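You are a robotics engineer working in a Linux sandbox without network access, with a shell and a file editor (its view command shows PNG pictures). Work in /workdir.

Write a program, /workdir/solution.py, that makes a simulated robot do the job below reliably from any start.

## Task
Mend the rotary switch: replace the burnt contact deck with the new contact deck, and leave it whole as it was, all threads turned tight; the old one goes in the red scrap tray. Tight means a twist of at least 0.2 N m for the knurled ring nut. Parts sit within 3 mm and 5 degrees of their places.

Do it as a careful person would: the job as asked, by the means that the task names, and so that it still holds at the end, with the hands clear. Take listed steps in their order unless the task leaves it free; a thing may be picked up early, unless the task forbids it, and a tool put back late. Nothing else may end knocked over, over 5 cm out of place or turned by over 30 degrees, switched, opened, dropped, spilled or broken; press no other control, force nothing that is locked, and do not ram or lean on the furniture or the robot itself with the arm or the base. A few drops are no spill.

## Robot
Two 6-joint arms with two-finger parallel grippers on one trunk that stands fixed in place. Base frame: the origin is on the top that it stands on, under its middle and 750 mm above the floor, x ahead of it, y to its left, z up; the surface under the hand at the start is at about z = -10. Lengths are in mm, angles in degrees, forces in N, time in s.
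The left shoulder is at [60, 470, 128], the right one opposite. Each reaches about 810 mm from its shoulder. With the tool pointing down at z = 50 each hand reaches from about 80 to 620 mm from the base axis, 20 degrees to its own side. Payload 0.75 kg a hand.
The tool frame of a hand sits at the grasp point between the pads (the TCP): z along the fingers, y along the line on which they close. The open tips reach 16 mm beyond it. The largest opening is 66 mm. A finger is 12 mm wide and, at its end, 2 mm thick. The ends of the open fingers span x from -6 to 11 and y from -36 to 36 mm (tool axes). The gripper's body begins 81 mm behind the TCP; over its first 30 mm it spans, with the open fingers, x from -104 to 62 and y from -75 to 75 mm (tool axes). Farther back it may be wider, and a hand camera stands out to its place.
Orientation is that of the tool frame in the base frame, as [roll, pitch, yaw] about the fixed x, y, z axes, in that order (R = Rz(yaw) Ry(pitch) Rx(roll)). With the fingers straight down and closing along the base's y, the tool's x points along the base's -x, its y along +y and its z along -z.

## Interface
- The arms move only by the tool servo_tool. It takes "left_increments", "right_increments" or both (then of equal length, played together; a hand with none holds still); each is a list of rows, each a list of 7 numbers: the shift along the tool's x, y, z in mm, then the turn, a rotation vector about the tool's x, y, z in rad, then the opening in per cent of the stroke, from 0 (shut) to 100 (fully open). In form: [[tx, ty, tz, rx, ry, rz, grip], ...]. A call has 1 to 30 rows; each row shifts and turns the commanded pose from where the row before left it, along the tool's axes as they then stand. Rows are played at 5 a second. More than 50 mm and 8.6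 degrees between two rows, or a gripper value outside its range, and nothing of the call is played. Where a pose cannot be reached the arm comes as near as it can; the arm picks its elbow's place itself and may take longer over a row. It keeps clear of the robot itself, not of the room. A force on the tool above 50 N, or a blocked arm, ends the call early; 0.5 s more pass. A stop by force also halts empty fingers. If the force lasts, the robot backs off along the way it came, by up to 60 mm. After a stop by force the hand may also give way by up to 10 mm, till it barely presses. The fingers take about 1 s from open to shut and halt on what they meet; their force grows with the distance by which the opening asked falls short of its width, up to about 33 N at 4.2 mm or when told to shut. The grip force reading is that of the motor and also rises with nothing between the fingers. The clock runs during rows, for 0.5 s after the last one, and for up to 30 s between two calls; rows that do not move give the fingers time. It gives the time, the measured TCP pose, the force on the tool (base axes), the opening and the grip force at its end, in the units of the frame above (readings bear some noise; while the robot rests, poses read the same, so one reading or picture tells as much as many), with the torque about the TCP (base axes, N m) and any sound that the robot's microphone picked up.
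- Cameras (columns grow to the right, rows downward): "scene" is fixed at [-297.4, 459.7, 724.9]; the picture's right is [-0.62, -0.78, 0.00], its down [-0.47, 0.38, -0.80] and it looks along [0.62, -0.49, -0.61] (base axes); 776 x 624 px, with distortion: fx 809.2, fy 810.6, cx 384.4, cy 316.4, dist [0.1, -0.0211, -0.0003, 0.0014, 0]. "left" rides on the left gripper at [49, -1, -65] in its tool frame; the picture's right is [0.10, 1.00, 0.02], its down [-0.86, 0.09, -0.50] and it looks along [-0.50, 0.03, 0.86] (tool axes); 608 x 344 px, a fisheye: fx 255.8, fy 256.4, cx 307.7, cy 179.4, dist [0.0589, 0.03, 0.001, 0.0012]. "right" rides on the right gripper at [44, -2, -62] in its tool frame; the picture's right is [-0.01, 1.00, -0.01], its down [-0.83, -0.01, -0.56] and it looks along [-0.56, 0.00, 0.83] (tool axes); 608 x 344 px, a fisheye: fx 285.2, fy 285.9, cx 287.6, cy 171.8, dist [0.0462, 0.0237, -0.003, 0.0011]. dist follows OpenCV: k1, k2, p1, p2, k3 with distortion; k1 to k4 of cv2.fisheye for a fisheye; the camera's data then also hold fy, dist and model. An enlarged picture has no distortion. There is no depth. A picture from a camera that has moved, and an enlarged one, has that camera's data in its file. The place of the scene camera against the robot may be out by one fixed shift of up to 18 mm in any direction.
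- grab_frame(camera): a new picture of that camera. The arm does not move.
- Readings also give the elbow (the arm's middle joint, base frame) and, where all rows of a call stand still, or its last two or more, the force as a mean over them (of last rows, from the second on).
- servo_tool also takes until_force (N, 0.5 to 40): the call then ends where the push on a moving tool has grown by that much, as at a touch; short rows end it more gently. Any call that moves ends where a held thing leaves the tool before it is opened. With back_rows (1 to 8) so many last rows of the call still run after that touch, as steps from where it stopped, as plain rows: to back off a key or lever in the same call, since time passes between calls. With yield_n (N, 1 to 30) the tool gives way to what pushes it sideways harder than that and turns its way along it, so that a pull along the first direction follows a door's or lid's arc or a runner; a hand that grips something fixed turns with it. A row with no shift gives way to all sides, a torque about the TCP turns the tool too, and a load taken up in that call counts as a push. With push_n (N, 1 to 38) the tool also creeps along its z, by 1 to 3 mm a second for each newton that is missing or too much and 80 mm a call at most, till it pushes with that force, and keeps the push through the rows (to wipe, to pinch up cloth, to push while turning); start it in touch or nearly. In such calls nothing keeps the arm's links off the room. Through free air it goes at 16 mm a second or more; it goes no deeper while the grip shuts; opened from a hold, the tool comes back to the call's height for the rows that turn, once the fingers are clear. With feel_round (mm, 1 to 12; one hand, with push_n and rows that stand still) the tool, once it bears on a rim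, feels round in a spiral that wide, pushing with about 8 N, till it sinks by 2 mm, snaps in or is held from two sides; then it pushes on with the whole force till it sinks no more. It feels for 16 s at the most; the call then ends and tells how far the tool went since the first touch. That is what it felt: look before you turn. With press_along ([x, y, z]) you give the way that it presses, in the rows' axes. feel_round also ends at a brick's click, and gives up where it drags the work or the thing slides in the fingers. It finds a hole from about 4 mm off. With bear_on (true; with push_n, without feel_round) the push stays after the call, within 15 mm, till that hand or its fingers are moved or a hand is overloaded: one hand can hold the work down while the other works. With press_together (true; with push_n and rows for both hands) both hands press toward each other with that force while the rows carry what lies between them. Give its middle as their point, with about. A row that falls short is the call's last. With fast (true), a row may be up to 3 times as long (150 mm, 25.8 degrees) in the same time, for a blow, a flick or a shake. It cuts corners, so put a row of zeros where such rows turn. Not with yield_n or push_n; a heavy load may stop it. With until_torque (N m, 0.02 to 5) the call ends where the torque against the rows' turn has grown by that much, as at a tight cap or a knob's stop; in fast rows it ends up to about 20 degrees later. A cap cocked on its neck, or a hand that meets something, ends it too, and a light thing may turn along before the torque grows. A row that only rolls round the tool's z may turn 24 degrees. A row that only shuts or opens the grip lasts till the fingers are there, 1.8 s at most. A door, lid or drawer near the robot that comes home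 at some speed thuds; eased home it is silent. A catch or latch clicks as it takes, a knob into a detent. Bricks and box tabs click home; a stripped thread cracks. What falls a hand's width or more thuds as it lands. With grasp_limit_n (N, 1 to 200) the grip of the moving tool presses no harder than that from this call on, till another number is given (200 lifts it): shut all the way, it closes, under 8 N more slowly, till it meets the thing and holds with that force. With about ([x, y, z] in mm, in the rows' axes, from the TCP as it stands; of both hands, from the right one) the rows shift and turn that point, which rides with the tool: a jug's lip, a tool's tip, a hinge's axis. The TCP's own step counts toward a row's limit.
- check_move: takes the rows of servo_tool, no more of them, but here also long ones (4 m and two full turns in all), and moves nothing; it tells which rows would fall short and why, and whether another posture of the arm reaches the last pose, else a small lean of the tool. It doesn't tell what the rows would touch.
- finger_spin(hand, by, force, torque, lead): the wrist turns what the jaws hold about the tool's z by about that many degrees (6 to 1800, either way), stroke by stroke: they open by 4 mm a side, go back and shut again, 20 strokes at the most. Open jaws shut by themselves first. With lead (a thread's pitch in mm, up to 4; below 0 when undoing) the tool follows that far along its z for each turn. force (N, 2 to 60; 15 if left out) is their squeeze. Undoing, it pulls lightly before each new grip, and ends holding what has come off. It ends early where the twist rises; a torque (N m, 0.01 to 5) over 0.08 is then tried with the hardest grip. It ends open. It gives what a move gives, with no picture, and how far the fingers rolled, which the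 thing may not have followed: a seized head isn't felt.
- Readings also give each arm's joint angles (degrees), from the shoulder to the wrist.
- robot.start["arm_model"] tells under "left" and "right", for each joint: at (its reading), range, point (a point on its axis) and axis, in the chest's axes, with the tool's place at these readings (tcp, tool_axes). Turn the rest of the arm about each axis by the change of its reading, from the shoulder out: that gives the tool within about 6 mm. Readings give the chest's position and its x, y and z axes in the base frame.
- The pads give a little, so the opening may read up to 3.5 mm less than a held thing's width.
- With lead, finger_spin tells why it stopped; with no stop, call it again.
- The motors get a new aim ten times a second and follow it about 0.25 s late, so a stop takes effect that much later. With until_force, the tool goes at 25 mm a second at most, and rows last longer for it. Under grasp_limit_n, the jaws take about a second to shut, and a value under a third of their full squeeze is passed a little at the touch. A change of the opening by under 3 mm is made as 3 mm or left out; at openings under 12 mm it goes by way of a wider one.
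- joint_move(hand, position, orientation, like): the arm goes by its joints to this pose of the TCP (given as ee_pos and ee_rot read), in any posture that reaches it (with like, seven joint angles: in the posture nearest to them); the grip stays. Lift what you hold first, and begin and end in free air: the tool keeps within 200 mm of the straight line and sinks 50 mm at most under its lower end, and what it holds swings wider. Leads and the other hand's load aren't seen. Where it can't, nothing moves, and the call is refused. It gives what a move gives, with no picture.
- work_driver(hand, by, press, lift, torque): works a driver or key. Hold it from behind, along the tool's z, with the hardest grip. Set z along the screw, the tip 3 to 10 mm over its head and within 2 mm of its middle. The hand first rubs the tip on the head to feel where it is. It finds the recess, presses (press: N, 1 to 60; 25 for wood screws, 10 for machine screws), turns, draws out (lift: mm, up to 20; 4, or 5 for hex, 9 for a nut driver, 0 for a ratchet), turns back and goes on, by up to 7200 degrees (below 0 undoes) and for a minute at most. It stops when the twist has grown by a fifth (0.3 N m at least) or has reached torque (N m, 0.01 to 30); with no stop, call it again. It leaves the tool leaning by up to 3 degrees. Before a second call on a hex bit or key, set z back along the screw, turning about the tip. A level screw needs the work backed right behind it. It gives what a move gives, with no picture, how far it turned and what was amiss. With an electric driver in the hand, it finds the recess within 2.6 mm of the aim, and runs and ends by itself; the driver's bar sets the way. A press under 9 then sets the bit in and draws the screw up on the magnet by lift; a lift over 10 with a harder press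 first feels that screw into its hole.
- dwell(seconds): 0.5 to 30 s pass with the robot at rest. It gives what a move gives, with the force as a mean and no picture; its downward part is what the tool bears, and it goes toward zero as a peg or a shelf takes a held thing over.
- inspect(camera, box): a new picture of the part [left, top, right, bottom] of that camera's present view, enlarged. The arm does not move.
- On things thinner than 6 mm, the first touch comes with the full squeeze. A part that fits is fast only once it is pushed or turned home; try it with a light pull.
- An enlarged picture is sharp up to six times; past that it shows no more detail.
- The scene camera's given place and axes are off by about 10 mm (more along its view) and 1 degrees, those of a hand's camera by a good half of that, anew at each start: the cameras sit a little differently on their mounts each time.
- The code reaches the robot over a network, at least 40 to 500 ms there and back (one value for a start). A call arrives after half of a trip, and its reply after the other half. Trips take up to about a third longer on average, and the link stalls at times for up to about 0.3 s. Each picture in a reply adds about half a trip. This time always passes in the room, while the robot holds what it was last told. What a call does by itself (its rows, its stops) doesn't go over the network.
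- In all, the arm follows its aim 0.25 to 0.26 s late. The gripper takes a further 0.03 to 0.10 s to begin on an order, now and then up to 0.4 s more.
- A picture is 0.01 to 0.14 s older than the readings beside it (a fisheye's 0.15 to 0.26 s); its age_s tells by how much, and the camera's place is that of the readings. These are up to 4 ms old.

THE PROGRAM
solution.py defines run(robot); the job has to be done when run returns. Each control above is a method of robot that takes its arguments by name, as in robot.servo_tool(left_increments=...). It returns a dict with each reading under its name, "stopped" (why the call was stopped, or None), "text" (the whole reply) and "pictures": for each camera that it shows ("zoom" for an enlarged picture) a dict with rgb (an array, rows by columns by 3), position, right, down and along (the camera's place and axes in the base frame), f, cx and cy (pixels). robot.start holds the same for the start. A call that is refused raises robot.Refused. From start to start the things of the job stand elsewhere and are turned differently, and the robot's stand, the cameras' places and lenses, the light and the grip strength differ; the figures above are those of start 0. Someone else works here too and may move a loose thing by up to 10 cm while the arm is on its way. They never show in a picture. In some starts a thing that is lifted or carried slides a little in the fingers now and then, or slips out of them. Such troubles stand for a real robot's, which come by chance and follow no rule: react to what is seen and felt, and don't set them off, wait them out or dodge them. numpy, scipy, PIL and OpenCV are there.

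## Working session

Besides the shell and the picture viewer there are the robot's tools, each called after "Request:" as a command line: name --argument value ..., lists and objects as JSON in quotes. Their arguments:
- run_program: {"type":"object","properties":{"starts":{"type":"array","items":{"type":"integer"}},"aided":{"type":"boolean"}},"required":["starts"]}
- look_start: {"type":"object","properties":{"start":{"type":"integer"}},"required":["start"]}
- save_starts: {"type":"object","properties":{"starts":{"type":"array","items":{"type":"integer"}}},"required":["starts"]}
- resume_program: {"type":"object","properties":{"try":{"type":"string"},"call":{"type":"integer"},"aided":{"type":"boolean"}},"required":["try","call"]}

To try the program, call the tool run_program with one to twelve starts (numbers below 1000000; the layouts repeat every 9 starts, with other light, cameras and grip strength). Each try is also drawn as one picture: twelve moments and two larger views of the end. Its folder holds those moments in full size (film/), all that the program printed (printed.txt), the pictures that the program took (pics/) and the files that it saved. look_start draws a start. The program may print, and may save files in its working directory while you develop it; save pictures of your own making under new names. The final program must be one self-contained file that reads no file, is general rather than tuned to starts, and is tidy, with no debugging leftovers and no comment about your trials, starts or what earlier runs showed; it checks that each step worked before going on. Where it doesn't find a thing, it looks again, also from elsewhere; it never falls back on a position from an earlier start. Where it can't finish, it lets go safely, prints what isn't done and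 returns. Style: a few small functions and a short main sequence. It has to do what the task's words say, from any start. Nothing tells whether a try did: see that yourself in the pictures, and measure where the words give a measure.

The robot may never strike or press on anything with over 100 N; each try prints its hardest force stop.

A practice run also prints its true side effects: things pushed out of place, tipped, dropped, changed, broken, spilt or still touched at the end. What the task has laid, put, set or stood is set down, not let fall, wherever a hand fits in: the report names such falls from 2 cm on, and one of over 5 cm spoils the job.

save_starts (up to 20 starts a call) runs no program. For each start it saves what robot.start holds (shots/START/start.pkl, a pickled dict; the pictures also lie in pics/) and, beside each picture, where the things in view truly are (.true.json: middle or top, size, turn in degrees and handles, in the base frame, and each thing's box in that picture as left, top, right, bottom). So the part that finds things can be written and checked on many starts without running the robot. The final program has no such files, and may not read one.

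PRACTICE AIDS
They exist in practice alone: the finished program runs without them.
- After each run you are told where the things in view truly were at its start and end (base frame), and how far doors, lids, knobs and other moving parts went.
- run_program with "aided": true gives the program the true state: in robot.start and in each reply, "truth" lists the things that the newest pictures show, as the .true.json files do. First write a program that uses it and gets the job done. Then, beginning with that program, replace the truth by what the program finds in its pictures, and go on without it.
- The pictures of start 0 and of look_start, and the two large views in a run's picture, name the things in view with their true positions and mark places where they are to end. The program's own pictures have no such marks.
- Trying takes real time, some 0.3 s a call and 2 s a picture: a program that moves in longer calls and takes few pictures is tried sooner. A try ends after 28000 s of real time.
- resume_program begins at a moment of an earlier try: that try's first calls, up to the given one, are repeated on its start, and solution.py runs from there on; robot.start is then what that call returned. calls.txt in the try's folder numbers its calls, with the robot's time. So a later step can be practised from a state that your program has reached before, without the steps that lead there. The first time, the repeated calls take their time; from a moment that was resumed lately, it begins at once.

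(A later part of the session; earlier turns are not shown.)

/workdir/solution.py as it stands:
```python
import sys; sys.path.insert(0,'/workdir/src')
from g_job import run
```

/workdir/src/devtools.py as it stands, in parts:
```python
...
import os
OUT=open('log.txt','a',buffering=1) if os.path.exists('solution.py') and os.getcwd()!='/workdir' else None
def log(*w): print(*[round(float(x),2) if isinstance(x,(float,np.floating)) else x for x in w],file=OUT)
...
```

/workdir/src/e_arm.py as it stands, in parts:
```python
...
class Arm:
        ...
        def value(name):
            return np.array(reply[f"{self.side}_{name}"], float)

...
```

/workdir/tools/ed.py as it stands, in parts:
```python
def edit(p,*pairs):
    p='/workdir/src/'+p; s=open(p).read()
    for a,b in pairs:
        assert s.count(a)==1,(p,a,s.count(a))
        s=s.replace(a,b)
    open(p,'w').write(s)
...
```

```bash
cd /workdir && cat src/g_job.py
```

```text
from f_bench import *


# ---------------------------------------------------------------- picking up and putting down

def plan_grasp(bench, arm, part):
    """The best grasp of a part for this arm: its strain, the turn of a part that is alike all round, the hand's yaw."""
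    def strain(turn, yaw):
        at_switch = abs(arm.roll_at(bench.switch @ part.grasp(yaw)))
        return bench.strain(arm, part.place @ spin(turn) @ part.grasp(yaw), part) + max(0, at_switch - 168) + at_switch / 400

    return min((strain(turn, yaw), turn, yaw) for turn in range(0, 360, max(part.period, 30)) for yaw in part.yaws)


def look_at(bench, arm, part):
    """Look from close by where a part lies."""
    if part in bench.stack:
        return arm.anchor(sight_switch(bench, arm), bench.switch)
    was, part.place = part.place, None
    score, T = match_near(arm.look(), part.shape, [was @ spin(yaw) for yaw in range(0, part.period, 30)], 40)
    log('  look_at', part.name, score, twist(inv(was) @ T))
    if score < 0.55:
        raise Setback(f"the {part.name} is not where it was")
    turned = yaw_of(T) - yaw_of(was)
    part.place = T @ spin(wrap(turned, part.period) - turned)


def check_hold(bench, arm):
    """Look how the held part lies between the fingers."""
    part, picture = arm.load, arm.look()
    picture.fingers = [(finger_shape(arm.width, -45, apply(arm.grip, part.shape.corners)[:, 2].min()), arm.tool)]
    axes = np.abs(arm.grip[:3, :3].T)
    doubt = np.r_[axes @ (3, 1, 3), axes @ ((0.7, 1, 0.01) if part is bench.nut else (1, 2, 1.5))]
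    below = [(bench.switch_shape(), bench.switch)]
    guesses = [arm.tool @ shift(x, 0, z) @ arm.grip for x in (0, -3, 3) for z in (0, -2, 3)]
    share, T = best(fit(picture, part.shape, T, doubt, below) for T in guesses)
    log('  held', part.name, share, 'moved', twist(inv(arm.tool @ arm.grip) @ T), 'in tool', (inv(arm.tool) @ T)[:3, 3], 'w', arm.width)
    if share > 0.35:
        arm.grip = inv(arm.tool) @ T


def pick(bench, arm, part):
    """Grip a part, on the table or on the spindle, and lift it clear."""
    retire(bench, bench.other(arm))
    _, turn, yaw = plan_grasp(bench, arm, part)
    part.place, grasp = part.place @ spin(turn), part.grasp(yaw)
    log('pick', arm.side, part.name, yaw, twist(part.place))
    arm.open_to(part.span + 28)
    travel(bench, arm, shift(z=45) @ part.place @ grasp)
    for _ in range(4):
        look_at(bench, arm, part)
        if bench.strain(arm, part.place @ grasp, part) > plan_grasp(bench, arm, part)[0] + 1:
            raise Setback(f"the {part.name} calls for another grasp")
        if norm(twist(inv(arm.tool) @ shift(z=20) @ part.place @ grasp)) < 5:
            break
        travel(bench, arm, shift(z=20) @ part.place @ grasp)
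    else:
        raise Setback(f"the hand doesn't get over the {part.name}")
    arm.reach(shift(z=16) @ part.place @ grasp, 1.5)
    arm.reach(part.place @ grasp, 1.2)
    arm.open_to(0)
    log('  gripped', arm.width, part.span, twist(inv(arm.tool) @ part.place @ grasp))
    if not arm.spans(part):
        raise Setback(f"the fingers missed the {part.name}")
    x, _, z = (inv(arm.tool) @ part.place @ grasp)[:3, 3]
    arm.load, arm.grip, part.place = part, shift(x, 0, z) @ inv(grasp), None
    if part in bench.stack:
        draw_off(bench, arm, part)
    else:
        arm.glide(shift(z=25) @ arm.tool)
    check_hold(bench, arm)


def draw_off(bench, arm, part):
    """Pull the gripped part straight up until it is off the spindle."""
    if not arm.creep(arm.tool[2, 3] + 8, 32 if part is bench.knob else 15):
        arm.glide(arm.tool, free=False)
        let_go(arm)
        raise Setback(f"the {part.name} doesn't come off")
    arm.rise(bench.knob.entry - bench.stack.pop(part)[2, 3])


def let_go(arm):
    """Open the fingers and take them up and away."""
    part, arm.load = arm.load, None
    part.place = arm.tool @ arm.grip
    arm.open_to(part.span + 14)
    arm.glide(shift(z=35) @ arm.tool, free=False)


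def put_down(bench, arm, T):
    """Lower the held part at T until it touches, and let go."""
    log('put_down', arm.side, arm.load.name, twist(T))
    travel(bench, arm, shift(z=26) @ T @ inv(arm.grip))
    check_hold(bench, arm)
    arm.glide(shift(z=16) @ T @ inv(arm.grip))
    arm.creep((T @ inv(arm.grip))[2, 3] - 12, 4)
    log('  touched at', twist(inv(T) @ arm.tool @ arm.grip))
    if (arm.tool @ arm.grip - T)[2, 3] > 11:
        bench.bare &= norm(GRID - T[:3, 3], axis=-1) > 30
        raise Setback(f"something lies under the {arm.load.name}")
    let_go(arm)


def free_spot(bench, part, arms):
    """A pose on the bare table, well clear of other things, where these arms can handle the part."""
    free = cv2.morphologyEx(bench.bare.astype(np.uint8), cv2.MORPH_CLOSE, np.ones((3, 3)))
    for x, y, radius, _ in bench.obstacles(part):
        free &= norm(GRID - (x, y, 0), axis=-1) > radius
    merit = np.minimum(cv2.distanceTransform(free, cv2.DIST_L2, 5) * CELL, 72)
    merit -= 0.03 * norm(GRID - bench.switch[:3, 3], axis=-1) + np.maximum(0, 150 - GRID[..., 0])
    for arm in arms:
        stretch = norm((GRID - arm.shoulder)[..., :2], axis=-1)
        merit -= np.interp(stretch, (0, 290, 380, 530, 1000), (600, 0, 0, 10, 950))
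    spot = pose(GRID.reshape(-1, 3)[np.argmax(merit)])
    return min((spot @ spin(yaw) for yaw in range(0, 360, 10)), key=lambda T: handling(bench, part, T, arms))


def handling(bench, part, T, arms):
    """The strain of putting the part at T with the arm that holds it, and of taking it there with the others."""
    return sum(bench.strain(arm, T @ inv(arm.grip), part) + abs(wrap(yaw_of(T) - yaw_of(arm.tool @ arm.grip))) / 150
               if arm.load else min(bench.strain(arm, T @ part.grasp(yaw), part) for yaw in part.yaws) for arm in arms)


def bring_near(bench, arm, part):
    """See that the arm holds the part or can take it; the other arm passes it across the table if need be."""
    helper = bench.other(arm)
    if arm.load:
        return
    if not helper.load:
        if plan_grasp(bench, arm, part)[0] < max(3, plan_grasp(bench, helper, part)[0]):
            return
        pick(bench, helper, part)
    put_down(bench, helper, free_spot(bench, part, bench.arms))


# ---------------------------------------------------------------- work on the spindle

THREAD = 6.0  # how far above its seat the nut leaves the thread


def view_switch(bench, yaw):
    """Bring the empty hand over the switch and tie its readings to it for this yaw."""
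    arm = bench.worker
    retire(bench, bench.other(arm))
    travel(bench, arm, bench.switch @ hanging((0, 0, 140 * bench.scale), yaw))
    arm.open_to(66)
    arm.anchor(sight_switch(bench, arm), bench.switch)


def find_on_spindle(bench, part):
    """Look whether, and how, a part sits on the spindle."""
    view_switch(bench, 90)
    picture, rest = bench.worker.look(), [(bench.switch_shape(without=part), bench.switch)]
    bench.stack.pop(part, None)
    part.place = None
    for yaws, enough in (((0,), 0.65), (range(0, part.period, 10), 0.5)):
        share, T = best(fit(picture, part.shape, bench.switch @ shift(z=z) @ spin(yaw), (1, 1, 4, 1, 1, 5), rest)
                        for z in np.arange(part.seat, bench.knob.entry + 3, 3.5) for yaw in yaws)
        log('  spindle', part.name, share, twist(inv(bench.switch @ shift(z=part.seat)) @ T))
        if share > enough:
            bench.stack[part], part.place = inv(bench.switch) @ T, T
            return


def is_seated(bench, part):
    """Whether the part is seen to be down on the spindle; the nut may still stand on top of its thread."""
    if part in bench.stack:
        find_on_spindle(bench, part)
    if part not in bench.stack:
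        return False
    error = twist(shift(z=-part.seat) @ bench.stack[part])
    return error[2] < 2.6 + THREAD * (part is bench.nut) and norm(error[3:]) < 4.5


def locate(bench, thing):
    """Find a thing again that has gone from where it was."""
    if thing in bench.stack:
        thing.place = bench.switch @ bench.stack[thing]
    elif thing.place is None and all(arm.load is not thing for arm in bench.arms):
        if thing is not bench.tray:
            find_on_spindle(bench, thing)
        if thing.place is None:
            _, thing.place = seek(bench, thing.name, thing.shape)


def lower_onto(bench, arm, depth, force):
    """Feel the held part down the spindle to this depth, trying round about the axis where it meets a rim."""
    part = arm.load
    travel(bench, arm, bench.switch @ shift(z=bench.knob.entry + 14) @ inv(arm.grip))
    for attempt in range(14):
        aside = spin(137.5 * attempt)[:2, 0] * 0.8 * np.sqrt(attempt)
        for height in sorted({bench.knob.entry if attempt == 0 else part.entry, part.entry})[::-1]:
            check_hold(bench, arm)
            arm.reach(bench.switch @ shift(*aside, height + 4) @ inv(arm.grip), 0.8)
        log('  try', attempt, aside, twist(inv(bench.switch) @ arm.tool @ arm.grip))
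        arm.creep(depth + inv(arm.grip)[2, 3] - 6, force)
        log('  down', twist(inv(bench.switch) @ arm.tool @ arm.grip), depth, arm.force)
        if (arm.tool @ arm.grip)[2, 3] < depth + 3:
            return
        arm.glide(shift(z=part.entry + 9 - (arm.tool @ arm.grip)[2, 3]) @ arm.tool, free=False)
    arm.rise(25)
    put_down(bench, arm, free_spot(bench, part, [arm]))
    raise Setback(f"the {part.name} doesn't go onto the spindle")


def grip_nut(bench, roll, aside=0.0):
    """Take a new grip on the nut, with the wrist's last joint at this angle."""
    arm = bench.worker
    arm.open_to(bench.nut.span + 14)
    arm.roll(roll - arm.roll_at(arm.command))
    arm.reach(hanging(apply(bench.switch, (0, 0, bench.nut.seat + 19)), yaw_of(arm.tool @ DOWN)) @ shift(x=-aside), 1.2)
    arm.open_to(0)
    if not arm.spans(bench.nut):
        raise Setback("the fingers missed the ring nut")


def unscrew(bench):
    for _ in range(7):
        grip_nut(bench, -155)
        bench.worker.roll(310)
        log('  stroke', bench.worker.torque, bench.worker.width, (inv(bench.switch) @ bench.worker.tool)[:3, 3])
    bench.worker.open_to(bench.nut.span + 14)
    find_on_spindle(bench, bench.nut)


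def run_down(bench):
    """Screw the nut on until its twist rises; gives the twist that it took before that."""
    arm, twists = bench.worker, [0.06]
    for _ in range(11):
        grip_nut(bench, 155)
        if not arm.roll(-310, 12, until_torque=0.2):
            log('  stop', arm.torque, arm.roll_at(arm.reading))
            return np.median(twists)
        log('  stroke', arm.torque, arm.width, (inv(bench.switch) @ arm.tool)[:3, 3])
        twists.append(arm.torque)
    raise Setback("the ring nut doesn't take the thread")


def tighten(bench):
    """Run the nut down, then turn it on in small steps until the twist is well over the 0.2 N m that is asked."""
    arm, running = bench.worker, run_down(bench)
    for aim in (0.36, 0.32, 0.28, 0.25):
        grip_nut(bench, 15, 2)
        for _ in range(10):
            arm.roll(-3)
            log('     ramp', arm.torque)
            if arm.torque > running + aim:
                log('  tight', arm.torque, running, aim)
                return arm.open_to(bench.nut.span + 14)
    raise Setback("the ring nut doesn't come tight")


# ---------------------------------------------------------------- the steps of the job

def take_off(bench, part):
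    arm = bench.worker
    locate(bench, part)
    if part is bench.nut and part in bench.stack:
        view_switch(bench, 90)
        unscrew(bench)
        locate(bench, part)
    if part in bench.stack:
        pick(bench, arm, part)
    if arm.load:
        put_down(bench, arm, free_spot(bench, part, [arm]))


def in_tray(bench, part):
    return part.place is not None and (np.abs(inv(bench.tray.place) @ part.place)[:3, 3] < (45, 30, 25)).all()


def scrap(bench, part):
    tray = bench.tray
    locate(bench, part)
    locate(bench, tray)
    if in_tray(bench, part):
        return
    arm = min(bench.arms, key=lambda arm: norm(tray.place[:3, 3] - arm.shoulder))
    bring_near(bench, arm, part)
    if not arm.load:
        pick(bench, arm, part)
    over = min((hanging((0, 0, 0), yaw) for yaw in (90, 270)), key=lambda T: abs(arm.roll_at(tray.place @ T)))
    travel(bench, arm, tray.place @ over @ shift(-25, 0, -170))
    look_at(bench, arm, tray)
    put_down(bench, arm, shift(*tray.place[:2, 3], 4) @ spin(yaw_of(tray.place @ over @ arm.grip)))
    travel(bench, arm, tray.place @ over @ shift(0, 0, -150))
    look_at(bench, arm, tray)
    if not in_tray(bench, part):
        raise Setback(f"the {part.name} is not in the tray")


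def put_on(bench, part):
    arm = bench.worker
    locate(bench, part)
    if is_seated(bench, part):
        return
    locate(bench, part)
    bring_near(bench, arm, part)
    if not arm.load:
        view_switch(bench, plan_grasp(bench, arm, part)[2])
        pick(bench, arm, part)
    depth = part.seat + THREAD * (part is bench.nut)
    lower_onto(bench, arm, depth + 5 * (part is bench.knob), 6)
    if part is bench.knob:
        arm.creep(0, 32)
        log('  pushed', twist(inv(bench.switch) @ arm.tool @ arm.grip), depth, arm.force)
        arm.glide(arm.tool, free=False)
    bench.stack[part] = shift(z=depth)
    let_go(arm)
    if not is_seated(bench, part):
        raise Setback(f"the {part.name} is not seated")


def screw_on(bench, nut):
    put_on(bench, nut)
    tighten(bench)
    if not is_seated(bench, nut) or bench.stack[nut][2, 3] > nut.seat + 3:
        unscrew(bench)
        raise Setback("the ring nut sticks short of its seat")


def recover(bench):
    """Get the hands clear after a setback, and note what they have lost."""
    for arm in bench.arms:
        arm.note(arm.robot.dwell(seconds=1))
        if arm.load and (arm.load in bench.stack or not arm.spans(arm.load)):
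            log('LOST', arm.load.name, twist(arm.tool))
            arm.load.place, arm.load = None, None
        if not arm.load:
            arm.open_to(arm.width + 14)
        arm.rise(max(0, 150 - arm.tool[2, 3]))


def stand_down(bench):
    """Set down whatever the hands still hold, and take them out of the way."""
    recover(bench)
    for arm in bench.arms:
        if arm.load:
            put_down(bench, arm, free_spot(bench, arm.load, [arm]))
        retire(bench, arm)


def persist(bench, step, *parts):
    """Do a step; after a setback, take it up again from how things then stand."""
    reason = None
    for _ in range(7):
        try:
            log('STEP', step.__name__, *[part.name for part in parts])
            if reason:
                recover(bench)
            return step(bench, *parts)
        except Setback as setback:
            log('SETBACK', setback)
            reason = setback
    raise Trouble(reason)


def run(robot):
    import devtools; robot = devtools.Log(robot)  # DEV
    bench = Bench(robot)
    devtools.STATE['bench'] = bench  # DEV
    steps = [(take_off, bench.knob), (take_off, bench.nut), (take_off, bench.plate), (scrap, bench.burnt),
             (put_on, bench.deck), (put_on, bench.plate), (screw_on, bench.nut), (put_on, bench.knob)]
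    try:
        persist(bench, survey)
        while steps:
            persist(bench, *steps[0])
            del steps[0]
    except Trouble as trouble:
        print(f"Stopped: {trouble}. Not done:", ", ".join(f"{step.__name__} {part.name}" for step, part in steps))
    try:
        persist(bench, stand_down)
    except Trouble as trouble:
        print(f"The hands are not clear: {trouble}")
```

```bash
cd /workdir && cat src/f_bench.py src/d_search.py
```

```text
from e_arm import *


# ---------------------------------------------------------------- what stands where

class Thing:
    """A loose thing. Its underside is at seat when it is home on the spindle, and first meets the spindle at entry.

    It is gripped with the fingertips hold mm above its underside, across span mm, with the hand at one of the yaws.
    Turned by its period, it is as before.
    """

    def __init__(self, name, solids, seat=0.0, entry=0.0, hold=0.0, span=0.0, yaws=(0, 180), period=360):
        self.name, self.solids, self.shape = name, solids, Shape(solids)
        self.seat, self.entry, self.hold, self.span, self.yaws = seat, entry, hold, span, yaws
        self.period, self.place = period, None

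    def resize(self, factor):
        self.solids = placed(self.solids, np.diag([factor, factor, factor, 1]))
        self.shape = Shape(self.solids)
        self.seat, self.entry, self.span = self.seat * factor, self.entry * factor, self.span * factor

    def grasp(self, yaw):
        """The tool's pose in the thing's frame."""
        return hanging((0, 0, self.hold + 16), yaw) @ shift(x=-2)


class Bench:
    """The arms and all that is known of the table, whose top is at z = 0."""

    def __init__(self, robot):
        self.arms = [Arm(robot, "left"), Arm(robot, "right")]
        self.body, self.tray = Thing("switch", body_solids()), Thing("scrap tray", tray_solids(), period=180)
        self.burnt = Thing("burnt deck", burnt_solids(), 48.63, 82.4, 3.5, 44.6)
        self.deck = Thing("new deck", deck_solids(), 48.63, 82.4, 3.5, 44.6)
        self.plate = Thing("scale plate", plate_solids(), 63.6, 82.4, 1.5, 54)
        self.nut = Thing("ring nut", nut_solids(), 72.2, 82.4, 1.5, 26.8, (90,), 1)
        self.knob = Thing("knob", knob_solids(), 82.82, 94.2, 17.5, 12.4, (90, 270))
        self.things = [self.tray, self.burnt, self.deck, self.plate, self.nut, self.knob]
        self.stack = dict.fromkeys((self.burnt, self.plate, self.nut, self.knob))  # poses on the switch, from the bottom up
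        self.switch, self.scale, self.worker = None, 1.0, None
        self.bare = np.zeros(GRID.shape[:2], bool)
        self.resize(1.03)

    def resize(self, factor):
        self.scale *= factor
        for thing in (self.body, *self.things[1:]):
            thing.resize(factor)
        self.stack = {part: shift(z=part.seat) for part in self.stack}

    def switch_shape(self, without=None):
        """The switch with the parts that are on it now."""
        parts = [placed(part.solids, T) for part, T in self.stack.items() if part is not without]
        return Shape(sum(parts, self.body.solids))

    def other(self, arm):
        return self.arms[arm is self.arms[0]]

    def obstacles(self, without):
        """Upright cylinders (x, y, radius, height) round the robot's post, the switch and what lies on the table."""
        found = [(0, 0, 52, 75), (0, 0, 29, 120), (0, 0, 19, 900)]
        found += [(*self.switch[:2, 3], radius * self.scale, top * self.scale) for radius, top in ((38, 73), (14, 95))]
        for thing in self.things:
            if thing.place is not None and thing is not without and thing not in self.stack:
                found.append((*thing.place[:2, 3], thing.shape.radius, 2 * thing.shape.middle[2]))
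        return np.array(found)

    def strain(self, arm, T, part):
        """How ill the tool's pose T suits an arm: under 1 where it is in reach and clear of all but the part."""
        x, y, radius, top = self.obstacles(part).T
        points = apply(T, HAND)[:, None]
        depth = np.minimum(radius - np.hypot(points[..., 0] - x, points[..., 1] - y), top - points[..., 2]).max()
        cramped = max(0, 250 - norm(T[:2, 3] - arm.shoulder[:2]))
        roll = abs(arm.roll_at(T))
        return max(0, depth + 8) + norm(arm.overreach(shift(z=50) @ T)) + cramped + max(0, roll - 165) + roll / 200


# ---------------------------------------------------------------- moving about and looking

def travel(bench, arm, T):
    """Move over everything on the table to T."""
    cruise = max(152 * bench.scale, T[2, 3])
    if norm((T - arm.tool)[:2, 3]) > 12 or abs(arm.roll_at(T) - arm.roll_at(arm.tool)) > 20:
        if arm.tool[2, 3] < cruise - 5:
            arm.glide(shift(z=cruise - arm.tool[2, 3]) @ arm.tool, 15)
        arm.go(shift(z=cruise - T[2, 3]) @ T)
    arm.glide(T, 15)


def home(arm, yaw=20):
    return hanging((250, 270 * arm.sign, 215), -yaw * arm.sign)


def retire(bench, arm):
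    if norm((home(arm) - arm.tool)[:3, 3]) > 30:
        travel(bench, arm, home(arm))


def scan(bench, arms, yaws):
    """Wide pictures all over the table, from hands that turn on the spot."""
    for arm in bench.arms:
        retire(bench, arm)
    for arm in arms:
        for yaw in yaws:
            arm.go(home(arm, yaw))
            yield arm, arm.look(wide=True)


def seek(bench, name, shape, views=()):
    """Find a shape in the given views, or else in new ones; gives the arm that saw it, and its pose."""
    for yaws in ((), (-15, 25, 65, 105), (150, 85, 45, 5, -50, -100)):
        views = scan(bench, bench.arms, yaws) if yaws else views
        score, found = best((score, (arm, T)) for arm, picture in views for score, T in [hunt(picture, shape)])
        log('seek', name, score, found and found[0].side, found and twist(found[1]))
        if score > 0.62:
            return found
    raise Trouble(f"the {name} is nowhere to be seen")


def sight_switch(bench, arm, rough=False):
    """The switch's pose as the hand sees it."""
    picture, shape = arm.look(), bench.switch_shape()
    share, T = fit(picture, shape, bench.switch, (5, 5, 5, 1.5, 1.5, 2))
    if rough or share < 0.7:
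        guesses = [bench.switch @ spin(yaw + flip) for yaw in (-8, 0, 8) for flip in {0, 180 * rough}]
        slid = [slide(picture, shape, guess, 50)[1] for guess in guesses]
        share, T = best(fit(picture, shape, T, (20, 20, 20, 6, 6, 10), reaches=(24, 16, 10, 6, 4, 3)) for T in slid)
    log('  switch', share, twist(inv(bench.switch) @ T))
    if share < 0.4:
        raise Setback("the switch doesn't look as it should")
    return T


def upright(T):
    """The turn that stands T upright."""
    return pose(turn=np.degrees(np.cross(T[:3, 2], (0, 0, 1))))


def settle_switch(bench, arm, seen):
    """Take the switch to stand level on the table where this hand sees it."""
    tcp = pose(arm.tool[:3, 3])
    level = tcp @ upright(seen) @ inv(tcp) @ seen
    bench.switch = shift(*level[:2, 3]) @ spin(yaw_of(level))
    arm.anchor(seen, bench.switch)


def measure_switch(bench, arm):
    """Find the switch's size and heading from how it seems to shift as the hand moves over it."""
    eyes, sights = [], []
    for x, y in ((-35, 10), (35, 10), (35, -25), (-35, -25), (0, 0)):
        arm.glide(bench.switch @ hanging((x, y, 158), 90), 15)
        seen = sight_switch(bench, arm)
        eyes.append((arm.tool @ arm.mount)[:3, 3])
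        sights.append(apply(seen, (0, 0, 55)) - eyes[-1])
    eyes, sights = ((np.array(v) - np.mean(v, axis=0)) @ (1, 1j, 0) for v in (eyes, sights))
    ratio = -np.vdot(sights, eyes) / np.vdot(sights, sights)
    log('measure', abs(ratio) * bench.scale, np.angle(ratio, deg=True), np.abs(eyes + ratio * sights))
    bench.resize(abs(ratio))
    bench.switch = bench.switch @ spin(np.angle(ratio, deg=True))
    arm.anchor(seen, bench.switch)
    settle_switch(bench, arm, sight_switch(bench, arm))


def survey(bench):
    """Find the switch, tie both hands' readings to it, then map the table and find the new deck and the tray."""
    for arm in bench.arms:
        travel(bench, arm, home(arm))
        arm.calibrate()
    settle_switch(bench, *seek(bench, "switch", bench.switch_shape()))
    near, far = sorted(bench.arms, key=lambda arm: norm(bench.switch[:3, 3] - arm.shoulder))
    travel(bench, near, hanging(bench.switch[:3, 3] + (0, 0, 185)))
    settle_switch(bench, near, sight_switch(bench, near, rough=True))
    measure_switch(bench, near)
    retire(bench, near)
    travel(bench, far, bench.switch @ hanging((0, 15, 190), 90))
    far.anchor(sight_switch(bench, far, rough=True), bench.switch)
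    views = list(scan(bench, bench.arms, (105, 65, 25, -15)))
    bench.bare = np.any([bare_table(picture) for _, picture in views], axis=0)
    for thing in (bench.deck, bench.tray):
        _, thing.place = seek(bench, thing.name, thing.shape, views)
    bench.worker = near
    log('worker', bench.worker.side, twist(bench.switch), [(twist(pose(a.offset, a.skew))) for a in bench.arms])
from c_parts import *


# ---------------------------------------------------------------- searching the table

CELL = 4.0
GRID = np.stack(np.meshgrid(np.arange(20, 580, CELL), np.arange(-520, 521, CELL), 0.0, indexing="ij"), axis=-1)[:, :, 0]


def bare_table(picture):
    """The cells of GRID in which the picture shows the bare table. Notes the table's colour in the picture."""
    pixels = picture.project(GRID)
    colours = picture.sample(pixels)
    light = np.log(colours + 8).mean(axis=-1)
    hue = np.log(colours + 8) - light[..., None]
    near = picture.shows(pixels) & (light > 3.8) & (np.abs(GRID).max(axis=-1) < 330)
    bare = picture.shows(pixels) & (norm(hue - np.median(hue[near], axis=0), axis=-1) < 0.11)
    bare &= np.abs(light - np.median(light[near])) < 0.5
    picture.backdrop = np.median(colours[bare], axis=0)
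    return bare


def blobs(bare, radius, count=10):
    """Spots where something of about this radius covers the table."""
    inner, outer = (cv2.GaussianBlur(bare.astype(np.float32), (0, 0), k * radius / CELL) for k in (0.4, 1.0))
    strength = outer - inner
    peaks = (strength == cv2.dilate(strength, np.ones((9, 9)))) & (strength > 0.05)
    return GRID[peaks][np.argsort(-strength[peaks])[:count]]


def match_near(picture, shape, guesses, reach, doubt=(10, 10, 4, 1, 1, 15)):
    """Slide and fit a shape from each guessed pose; gives the best score, up to 1, and its pose."""
    slid = sorted((slide(picture, shape, T, reach) for T in guesses), key=lambda pair: -pair[0])
    fits = [fit(picture, shape, slide(picture, shape, T, 8)[1], doubt) for _, T in slid[:8]]
    return best(((share + slide(picture, shape, T, 1)[0]) / 2, T) for share, T in fits)


def hunt(picture, shape):
    """Search the whole picture for a shape that stands on the table."""
    spots = blobs(bare_table(picture), shape.radius)
    return match_near(picture, shape, [pose(spot) @ spin(yaw) for spot in spots for yaw in range(0, 360, 20)], shape.radius)
```

```bash
cd /workdir && cat src/b_vision.py src/c_parts.py
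```

```text
from a_geometry import *


# ---------------------------------------------------------------- pictures and shape fitting

class Picture:
    """A picture with its camera's lens and place, the table's colour in it, and the fingers that cover part of it."""

    def __init__(self, data, place=None, backdrop=None, fingers=()):
        self.soft = cv2.GaussianBlur(np.asarray(data["rgb"], np.float32), (0, 0), 0.8)
        self.size = np.array(self.soft.shape[1::-1])
        self.focal = np.array([data["f"], data.get("fy", data["f"])], float)
        self.centre = np.array([data["cx"], data["cy"]], float)
        self.lens, self.dist = data.get("model"), data.get("dist")
        axes = Rotation.from_matrix(np.transpose([data["right"], data["down"], data["along"]])).as_matrix()
        self.place = pose(data["position"], axes) if place is None else place
        self.backdrop, self.fingers = backdrop, fingers

    def bend(self, r):
        k = self.dist
        if self.lens == "fisheye":
            t = np.arctan(r)
            return t * (1 + k[0] * t ** 2 + k[1] * t ** 4 + k[2] * t ** 6 + k[3] * t ** 8)
        return r if k is None else r * (1 + k[0] * np.minimum(r, 1.2) ** 2 + k[1] * np.minimum(r, 1.2) ** 4)

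    def project(self, points):
        points = apply(inv(self.place), points)
        flat = points[..., :2] / np.maximum(points[..., 2:], 2.0)
        r = norm(flat, axis=-1, keepdims=True) + 1e-9
        return flat * self.bend(r) / r * self.focal + self.centre

    def ray(self, pixel):
        flat = (pixel - self.centre) / self.focal
        r, radii = norm(flat) + 1e-9, np.tan(np.linspace(0, 1.45, 2000))
        way = np.r_[flat * np.interp(r, self.bend(radii), radii) / r, 1]
        return self.place[:3, :3] @ way / norm(way)

    def shows(self, pixels):
        return ((pixels > 4) & (pixels < self.size - 5)).all(axis=-1)

    def sample(self, pixels):
        x, y = np.moveaxis(pixels.astype(np.float32), -1, 0)
        return cv2.remap(self.soft, x.copy(), y.copy(), cv2.INTER_LINEAR, borderMode=cv2.BORDER_REPLICATE)


class Shape:
    """Convex solids (lower ring, upper ring, colour), listed from the bottom up; NaN is the colour of bright metal."""

    def __init__(self, solids):
        corners, edges, self.faces, colours = [], [], [], []
        for lower, upper, colour in solids:
            n, first, top = len(upper), len(corners), len(self.faces)
            flat = np.allclose(lower, upper)
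            corners += [*upper, *lower]
            self.faces.append(np.arange(first, first + n))
            if not flat:
                self.faces.append(np.arange(first + n, first + 2 * n)[::-1])
            for i in range(n):
                a, b, side = first + i, first + (i + 1) % n, top + 2 + i
                edges.append((a, b, top, top if flat else side, 0))
                if not flat:
                    self.faces.append(np.array([a, a + n, b + n, b]))
                    edges += [(a + n, b + n, top + 1, side, 0), (a, a + n, side, top + 2 + (i - 1) % n, n > 12)]
            colours += [colour] * (len(self.faces) - top)
        self.corners, self.edges = np.array(corners, float), np.array(edges)
        spread = self.corners[[[f[0], f[len(f) // 3], f[2 * len(f) // 3]] for f in self.faces]]
        normals = np.cross(spread[:, 1] - spread[:, 0], spread[:, 2] - spread[:, 0])
        self.normals, self.anchors = normals / (norm(normals, axis=1, keepdims=True) + 1e-12), spread[:, 0]
        self.colours = np.array(colours, float)
        self.middle = (self.corners.min(axis=0) + self.corners.max(axis=0)) / 2
        self.radius = norm((self.corners - self.middle)[:, :2], axis=1).max()

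    def facing(self, picture, T):
        return ((apply(inv(T), picture.place[:3, 3]) - self.anchors) * self.normals).sum(axis=1) > 0

    def shaded(self, T):
        return self.colours * (0.68 + 0.32 * np.abs(self.normals @ T[2, :3]))[:, None]


def draw(picture, scene, zoom=1.0):
    """Paint (shape, pose) pairs in order: a face number per pixel, each face's colour, each shape's first number."""
    numbers = np.zeros(np.round(picture.size[::-1] * zoom).astype(int), np.int32)
    palette, firsts = [picture.backdrop[None]], [1]
    for shape, T in [*scene, *picture.fingers]:
        pixels = (picture.project(apply(T, shape.corners)) + 0.5) * zoom - 0.5
        pixels = np.round(np.clip(pixels, -2e4, 2e4) * 16).astype(np.int32)
        for face in np.flatnonzero(shape.facing(picture, T)):
            cv2.fillConvexPoly(numbers, pixels[shape.faces[face]], int(firsts[-1] + face), shift=4)
        palette.append(shape.shaded(T))
        firsts.append(firsts[-1] + len(shape.faces))
    return numbers, np.concatenate(palette).astype(np.float32), firsts


def edge_points(shape, edges, along):
    return shape.corners[edges[:, 0]] * (1 - along) + shape.corners[edges[:, 1]] * along


def visible_edges(picture, shape, T, below=(), above=(), spacing=4.0):
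    """Points on the edges that should show: their edge, place along it, pixel, normal and colour step."""
    numbers, palette, firsts = draw(picture, [*below, (shape, T), *above])
    first, end = firsts[len(below):len(below) + 2]
    front = shape.facing(picture, T)
    sides = front[shape.edges[:, 2]].astype(int) + front[shape.edges[:, 3]]
    edges = shape.edges[(sides == 1) | ((sides == 2) & (shape.edges[:, 4] == 0))]
    corners = picture.project(apply(T, shape.corners))
    run = corners[edges[:, 1]] - corners[edges[:, 0]]
    marks = np.floor(np.cumsum(np.minimum(norm(run, axis=1), 600) / spacing)).astype(int)
    counts = np.diff(marks, prepend=0)
    owner = np.repeat(np.arange(len(edges)), counts)
    along = ((np.arange(len(owner)) - (marks - counts)[owner] + 0.5) / counts[owner])[:, None]
    edges, run = edges[owner], run[owner]
    pixels = picture.project(apply(T, edge_points(shape, edges, along)))
    normals = run[:, ::-1] * (1, -1) / (norm(run, axis=1, keepdims=True) + 1e-9)

    def look_up(image, where):
        x, y = np.clip(np.round(where), 0, picture.size - 1).astype(int).T
        return image[y, x]

    ahead, behind = look_up(numbers, pixels + 2 * normals), look_up(numbers, pixels - 2 * normals)
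    step = palette[ahead] - palette[behind]
    own = ((edges[:, 2:4] + first == ahead[:, None]) | (edges[:, 2:4] + first == behind[:, None])).any(axis=1)
    covered = look_up(cv2.dilate((numbers >= end).astype(np.uint8), np.ones((11, 11))), pixels) > 0
    keep = own & picture.shows(pixels) & ~covered & (ahead != behind) & ~(norm(step, axis=1) < 22)
    return edges[keep], along[keep], pixels[keep], normals[keep], step[keep]


def seek_steps(picture, pixels, normals, steps, reach):
    """How far along each normal the expected colour step lies, and how clearly (0 to 1) it shows."""
    offsets = np.arange(-reach - 2, reach + 3.0)
    line = pixels[:, None] + offsets[:, None] * normals[:, None]
    tangent = (normals[:, ::-1] * (1, -1))[:, None]
    profile = sum(picture.sample(line + k * tangent) for k in (-1.3, 0, 1.3)) / 3
    slope = profile[:, 2:] - profile[:, :-2]
    size = norm(steps, axis=1)
    match = (slope * steps[:, None]).sum(axis=2) / size[:, None]
    match *= np.abs(match) / (norm(slope, axis=2) + 1e-6)
    match, size = np.where(np.isnan(match), norm(slope, axis=2), match), np.nan_to_num(size, nan=120)
    left, mid, right = match[:, :-2], match[:, 1:-1], match[:, 2:]
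    clear = np.clip(mid / (0.2 * size[:, None] + 6), 0, 1.5) * ((mid >= left) & (mid > right) & (mid > 5))
    best = np.argmax(clear * np.exp(-0.7 * (offsets[2:-2] / reach) ** 2), axis=1)
    left, mid, right, clear = (a[np.arange(len(best)), best] for a in (left, mid, right, clear))
    fine = np.clip(0.5 * (left - right) / np.minimum(left - 2 * mid + right, -1e-6), -0.5, 0.5)
    return offsets[2:-2][best] + fine, np.minimum(clear, 1)


def fit(picture, shape, T, doubt, below=(), above=(), reaches=(12, 7, 4, 3)):
    """Refine a shape's pose T (doubt in mm and degrees); gives the share of its edges found, and the pose."""
    start, total, share = T, np.zeros(6), 0.0
    stiffness = np.diag(1 / np.square(doubt))
    for reach in reaches:
        edges, along, pixels, normals, steps = visible_edges(picture, shape, T, below, above)
        if len(edges) < 20:
            return 0.0, T
        offset, clear = seek_steps(picture, pixels, normals, steps, reach)
        points = edge_points(shape, edges, along)

        def misfit(v):
            return ((picture.project(apply(start @ untwist(v), points)) - pixels) * normals).sum(axis=1) - offset

        slopes = (np.array([misfit(total + 0.01 * axis) for axis in np.eye(6)]) - misfit(total)).T / 0.01
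        for width in np.geomspace(reach, max(reach / 5, 0.6), 6):
            error = misfit(total)
            weighted = slopes.T * (0.3 * clear / (1 + (error / width) ** 2) ** 2 / max(width, 1) ** 2)
            total -= np.linalg.solve(weighted @ slopes + stiffness, weighted @ error + stiffness @ total)
        T = start @ untwist(total)
        share = np.mean((np.abs(misfit(total)) < 1.3) & (clear > 0.3))
    return share, T


def slide(picture, shape, T, reach):
    """Slide the drawn shape over the picture, level and up to reach mm; gives the best match and its pose."""
    middle, eye = apply(T, shape.middle), picture.place[:3, 3]
    span = np.ptp(picture.project(apply(T, shape.corners)), axis=0).max()
    zoom = 1 / np.clip(np.round(span / 60), 1, 6)
    numbers, palette, firsts = draw(picture, [(shape, T)], zoom)
    mask = cv2.dilate(((numbers > 0) & (numbers < firsts[1])).astype(np.uint8), np.ones((7, 7))) & (numbers < firsts[1])
    x, y, w, h = cv2.boundingRect(mask)
    if mask.sum() < 60:
        return -1.0, T
    pad = int(reach / norm(middle - eye) * picture.focal[0] * zoom * 1.2) + 1
    small = cv2.resize(picture.soft, numbers.shape[::-1], interpolation=cv2.INTER_AREA) - palette[0]
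    area = np.pad(small, ((pad, pad), (pad, pad), (0, 0)))[y:y + h + 2 * pad, x:x + w + 2 * pad]
    mask = mask[y:y + h, x:x + w].astype(np.float32)
    pattern = cv2.GaussianBlur(np.nan_to_num(palette, nan=150)[numbers[y:y + h, x:x + w]], (0, 0), 0.8)
    pattern = (pattern - pattern[mask > 0].mean(axis=0)) * mask[..., None]

    def sums(image, kernel):
        return cv2.matchTemplate(np.ascontiguousarray(image), kernel, cv2.TM_CCORR)

    spread = sums((area ** 2).sum(axis=2), mask) - sum(sums(area[..., c], mask) ** 2 for c in range(3)) / mask.sum()
    match = sums(area, pattern) / np.sqrt(np.maximum(spread, 0) + 100 * mask.sum()) / (norm(pattern) + 1e-6)
    _, peak, _, where = cv2.minMaxLoc(match)
    ray = picture.ray(picture.project(middle) + (np.array(where) - pad) / zoom)
    return peak, pose(eye + ray * (middle - eye)[2] / min(ray[2], -0.1) - middle) @ T


def best(tries):
    """Of (score, pose) pairs, the one that scores highest."""
    return max(tries, key=lambda pair: pair[0], default=(0.0, None))
from b_vision import *


# ---------------------------------------------------------------- the parts, in mm for a 54 mm scale plate
# A part's origin is under its middle; y runs the way the knob points, and the guide pins stand at -y.

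GREY, BLACK, BEIGE, YELLOW, LABEL = (150, 152, 160), (25, 25, 27), (200, 195, 160), (225, 190, 30), (235, 220, 100)
RED, WHITE, COPPER, SLATE = (190, 45, 45), (225, 225, 225), (215, 135, 85), (85, 80, 70)
BROWN, SOOT, OCHRE, METAL = (80, 58, 44), (42, 42, 44), (130, 100, 20), (np.nan,) * 3
PINS = ((-15.87, -15.87), (15.87, -15.87))


def rect(x0, x1, y0, y1):
    x0, x1 = sorted((x0, x1))
    return np.array([(x0, y0), (x1, y0), (x1, y1), (x0, y1)], float)


def block(x, y):
    return rect(-x, x, -y, y)


def disc(radius, middle=(0, 0), n=32):
    angles = np.arange(n) * 2 * np.pi / n
    return np.c_[np.cos(angles), np.sin(angles)] * radius * (1 + (np.pi / n) ** 2 / 3) + middle


def mirrored(*half):
    return np.r_[half, np.array(half)[::-1] * (-1, 1)]


def prism(outline, z0, z1, colour, top=None):
    level = np.ones(len(outline))
    return np.c_[outline, z0 * level], np.c_[outline if top is None else top, z1 * level], colour


def paint(outline, z, colour):
    return prism(outline, z, z, colour)


def body_solids():
    return [prism(block(60.67, 46.69), 0, 5.91, GREY), paint(rect(-32.72, 32.72, -43.95, -26.84), 7.62, LABEL),
            prism(block(37.31, 23.36), 8.2, 9.82, BLACK), prism(block(22.3, 22.3), 9.82, 19.04, BLACK),
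            prism(block(22.28, 22.28), 19.04, 48.63, BEIGE)]


def burnt_solids():
    return [prism(block(22.28, 22.28), 0, 14.8, BROWN), paint(rect(-20.5, 20.5, -11.6, 15.2), 15, SOOT),
            paint(disc(6.22), 15, (10, 10, 10)), *(paint(disc(2.45, pin, 16), 14.8, BLACK) for pin in PINS)]


def deck_solids():
    solids = [prism(block(22.28, 22.28), 0, 14.4, BEIGE),
              paint(mirrored((19.03, -11.6), (20.53, -10.1), (20.53, 13.7), (19.03, 15.2)), 15, SLATE),
              paint(disc(9.43), 15, WHITE), paint(disc(6.22), 15, SLATE)]
    for k in (-1, 1):
        solids += [paint(rect(k * 9.81, k * 20.55, y, y + 5), 15, COPPER) for y in (-9.39, 7.15)]
        solids.append(paint(rect(k * 10.18, k * 13.46, -8.57, 11.24), 15, WHITE))
    return solids + [paint(disc(2.45, pin, 16), 14.4, SLATE) for pin in PINS]


def plate_solids():
    return [prism(block(27, 27), 0, 7.89, YELLOW), paint(disc(6.22), 7.89, OCHRE),
            *(paint(disc(2.41, pin, 16), 7.89, OCHRE) for pin in PINS)]


def nut_solids():
    return [paint(disc(13.45), 10.6, METAL), paint(disc(6.6), 10.6, SOOT)]


def knob_solids():
    return [prism(disc(10.14), 0, 12.5, RED),
            prism(mirrored((3.6, -21.3), (6.22, -18.64), (6.22, 13.29), (1.67, 22.97)), 12.5, 25.96, RED),
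            paint(rect(-1.11, 1.11, -2.97, 21.68), 26.65, WHITE)]


def tray_solids():
    return [prism(block(63, 48), 0, 23, RED)]


def finger_shape(width, z0=-45.0, z1=16.0):
    """Both fingers between two depths, in the tool's frame."""
    tip = np.array([(-2.6, -0.08), (7.6, -0.08), (7.6, 1.28), (-2.6, 1.28)])
    flare = (np.array([(-17.5, 4.13), (21.3, 4.13), (15.5, 20.1), (-17.5, 20.1)]) - tip) / 41
    near, far = (tip + flare * (16 - z) + (0, width / 2) for z in (z0, z1))
    return Shape([prism((near * (1, k))[::k], z0, z1, (30, 30, 32), (far * (1, k))[::k]) for k in (1, -1)])


def placed(solids, T):
    return [(apply(T, lower), apply(T, upper), colour) for lower, upper, colour in solids]
```

```bash
cd /workdir && cat > tools/build.py <<'EOF'
"""Concatenate src/*.py into one self-contained solution.py (no logging)."""
import ast, re, sys
parts=['a_geometry','b_vision','c_parts','d_search','e_arm','f_bench','g_job']
import os
parts=[p for p in sorted(x[:-3] for x in os.listdir('/workdir/src') if re.match(r'[a-z]_\w+\.py$',x))]
out=[]
for p in parts:
    text=open(f'/workdir/src/{p}.py').read()
    lines=text.split('\n')
    drop=set()
    for node in ast.walk(ast.parse(text)):
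        if isinstance(node,ast.Expr) and isinstance(node.value,ast.Call) and getattr(node.value.func,'id','')=='log':
            drop|=set(range(node.lineno-1,node.end_lineno))
    keep=[l for i,l in enumerate(lines) if i not in drop and '# DEV' not in l and not re.match(r'from [a-z]_\w+ import \*',l)]
    out.append('\n'.join(keep).strip('\n'))
text='\n\n\n'.join(out)+'\n'
text=re.sub(r'\n{4,}','\n\n\n',text)
compile(text,'solution.py','exec')
dest=sys.argv[1] if len(sys.argv)>1 else '/workdir/solution.py'
open(dest,'w').write(text)
print(len(text.split('\n')),'lines; longest',max(map(len,text.split('\n'))))
EOF
python tools/build.py /tmp/sol.py && grep -n "log\|DEV\|keep(" /tmp/sol.py | head; cat tools/ed.py tools/sum.sh tools/seg.sh tools/show.py; ls tools runs | head -150
```

```text
1119 lines; longest 129
359:    light = np.log(colours + 8).mean(axis=-1)
360:    hue = np.log(colours + 8) - light[..., None]
864:    free = cv2.morphologyEx(bench.bare.astype(np.uint8), cv2.MORPH_CLOSE, np.ones((3, 3)))
def edit(p,*pairs):
    p='/workdir/src/'+p; s=open(p).read()
    for a,b in pairs:
        assert s.count(a)==1,(p,a,s.count(a))
        s=s.replace(a,b)
    open(p,'w').write(s)
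def redef(p,name,text):
    import re
    p='/workdir/src/'+p; s=open(p).read()
    m=re.search(r'^( *)(def|class) '+name+r'\b.*\n(?:(?:\1 +.*)?\n)*',s,re.M); assert m,name
    tail=m.group(0)[len(m.group(0).rstrip('\n')):]
    open(p,'w').write(s[:m.start()]+(text.strip('\n')+tail if text.strip() else '')+s[m.end():])
#!/bin/bash
# setbacks and retries of a run number
for d in $(ls -dv /workdir/runs/$1_start*); do echo "== $(basename $d) $(grep '^worker' $d/log.txt | cut -d' ' -f2) $(grep '^measure' $d/log.txt | cut -d' ' -f2) $(grep '^  tight' $d/log.txt) tries $(grep -c '^  try' $d/log.txt)"; awk '/^STEP/{s=$0} /^      #/{n=$1} /^(SETBACK|LOST)/{print n, substr(s,6), "|", substr($0,1,110)}' $d/log.txt; done
#!/bin/bash
# log of a run between two call numbers; 4th arg: extra filter-out regex
awk -v a=$2 -v b=$3 '/^      #/{n=substr($1,2)+0} n>=a&&n<=b' /workdir/runs/$1/log.txt | grep -vE "${4:-NOTHING}" | sed -E 's/ +/ /g; s/, /,/g; s/\[ /[/g' | cut -c1-${5:-200}
import sys; sys.path.insert(0,'/workdir/tools')
from ov import *
ims=[]
for a in sys.argv[3:]:
    run,ns=a.split(':'); F=frames(run)
    for n in ns.split(','): ims.append(cv2.imread(F[max(k for k in F if k<=int(n))][1])[...,::-1])
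sheet(ims,int(sys.argv[1]),'/tmp/a.png',int(sys.argv[2]))
runs:
002_start3
003_start1
004_start1
005_start1
006_start0
006_start1
006_start2
006_start3
006_start4
006_start5
006_start6
006_start7
006_start8
007_start1
007_start4
008_start1
009_start1
010_start1
011_start3
012_start5
013_start1
014_start1
015_start1
018_start13
018_start15
018_start9
019_start13
019_start15
019_start9
020_start11
020_start9
021_start12
021_start14
021_start16
021_start17
022_start10
022_start11
022_start12
022_start13
022_start14
022_start15
022_start16
022_start17
022_start9
023_start12
023_start13
023_start16
023_start19
023_start20
023_start24
024_start16
024_start19
024_start20

tools:
ba.py
build.py
dev_solution.py
ed.py
jd.py
load.py
mont.py
ov.py
plot.py
seg.sh
show.py
slides.py
sum.sh
t_hunt.py
tries.py
truth.py
```

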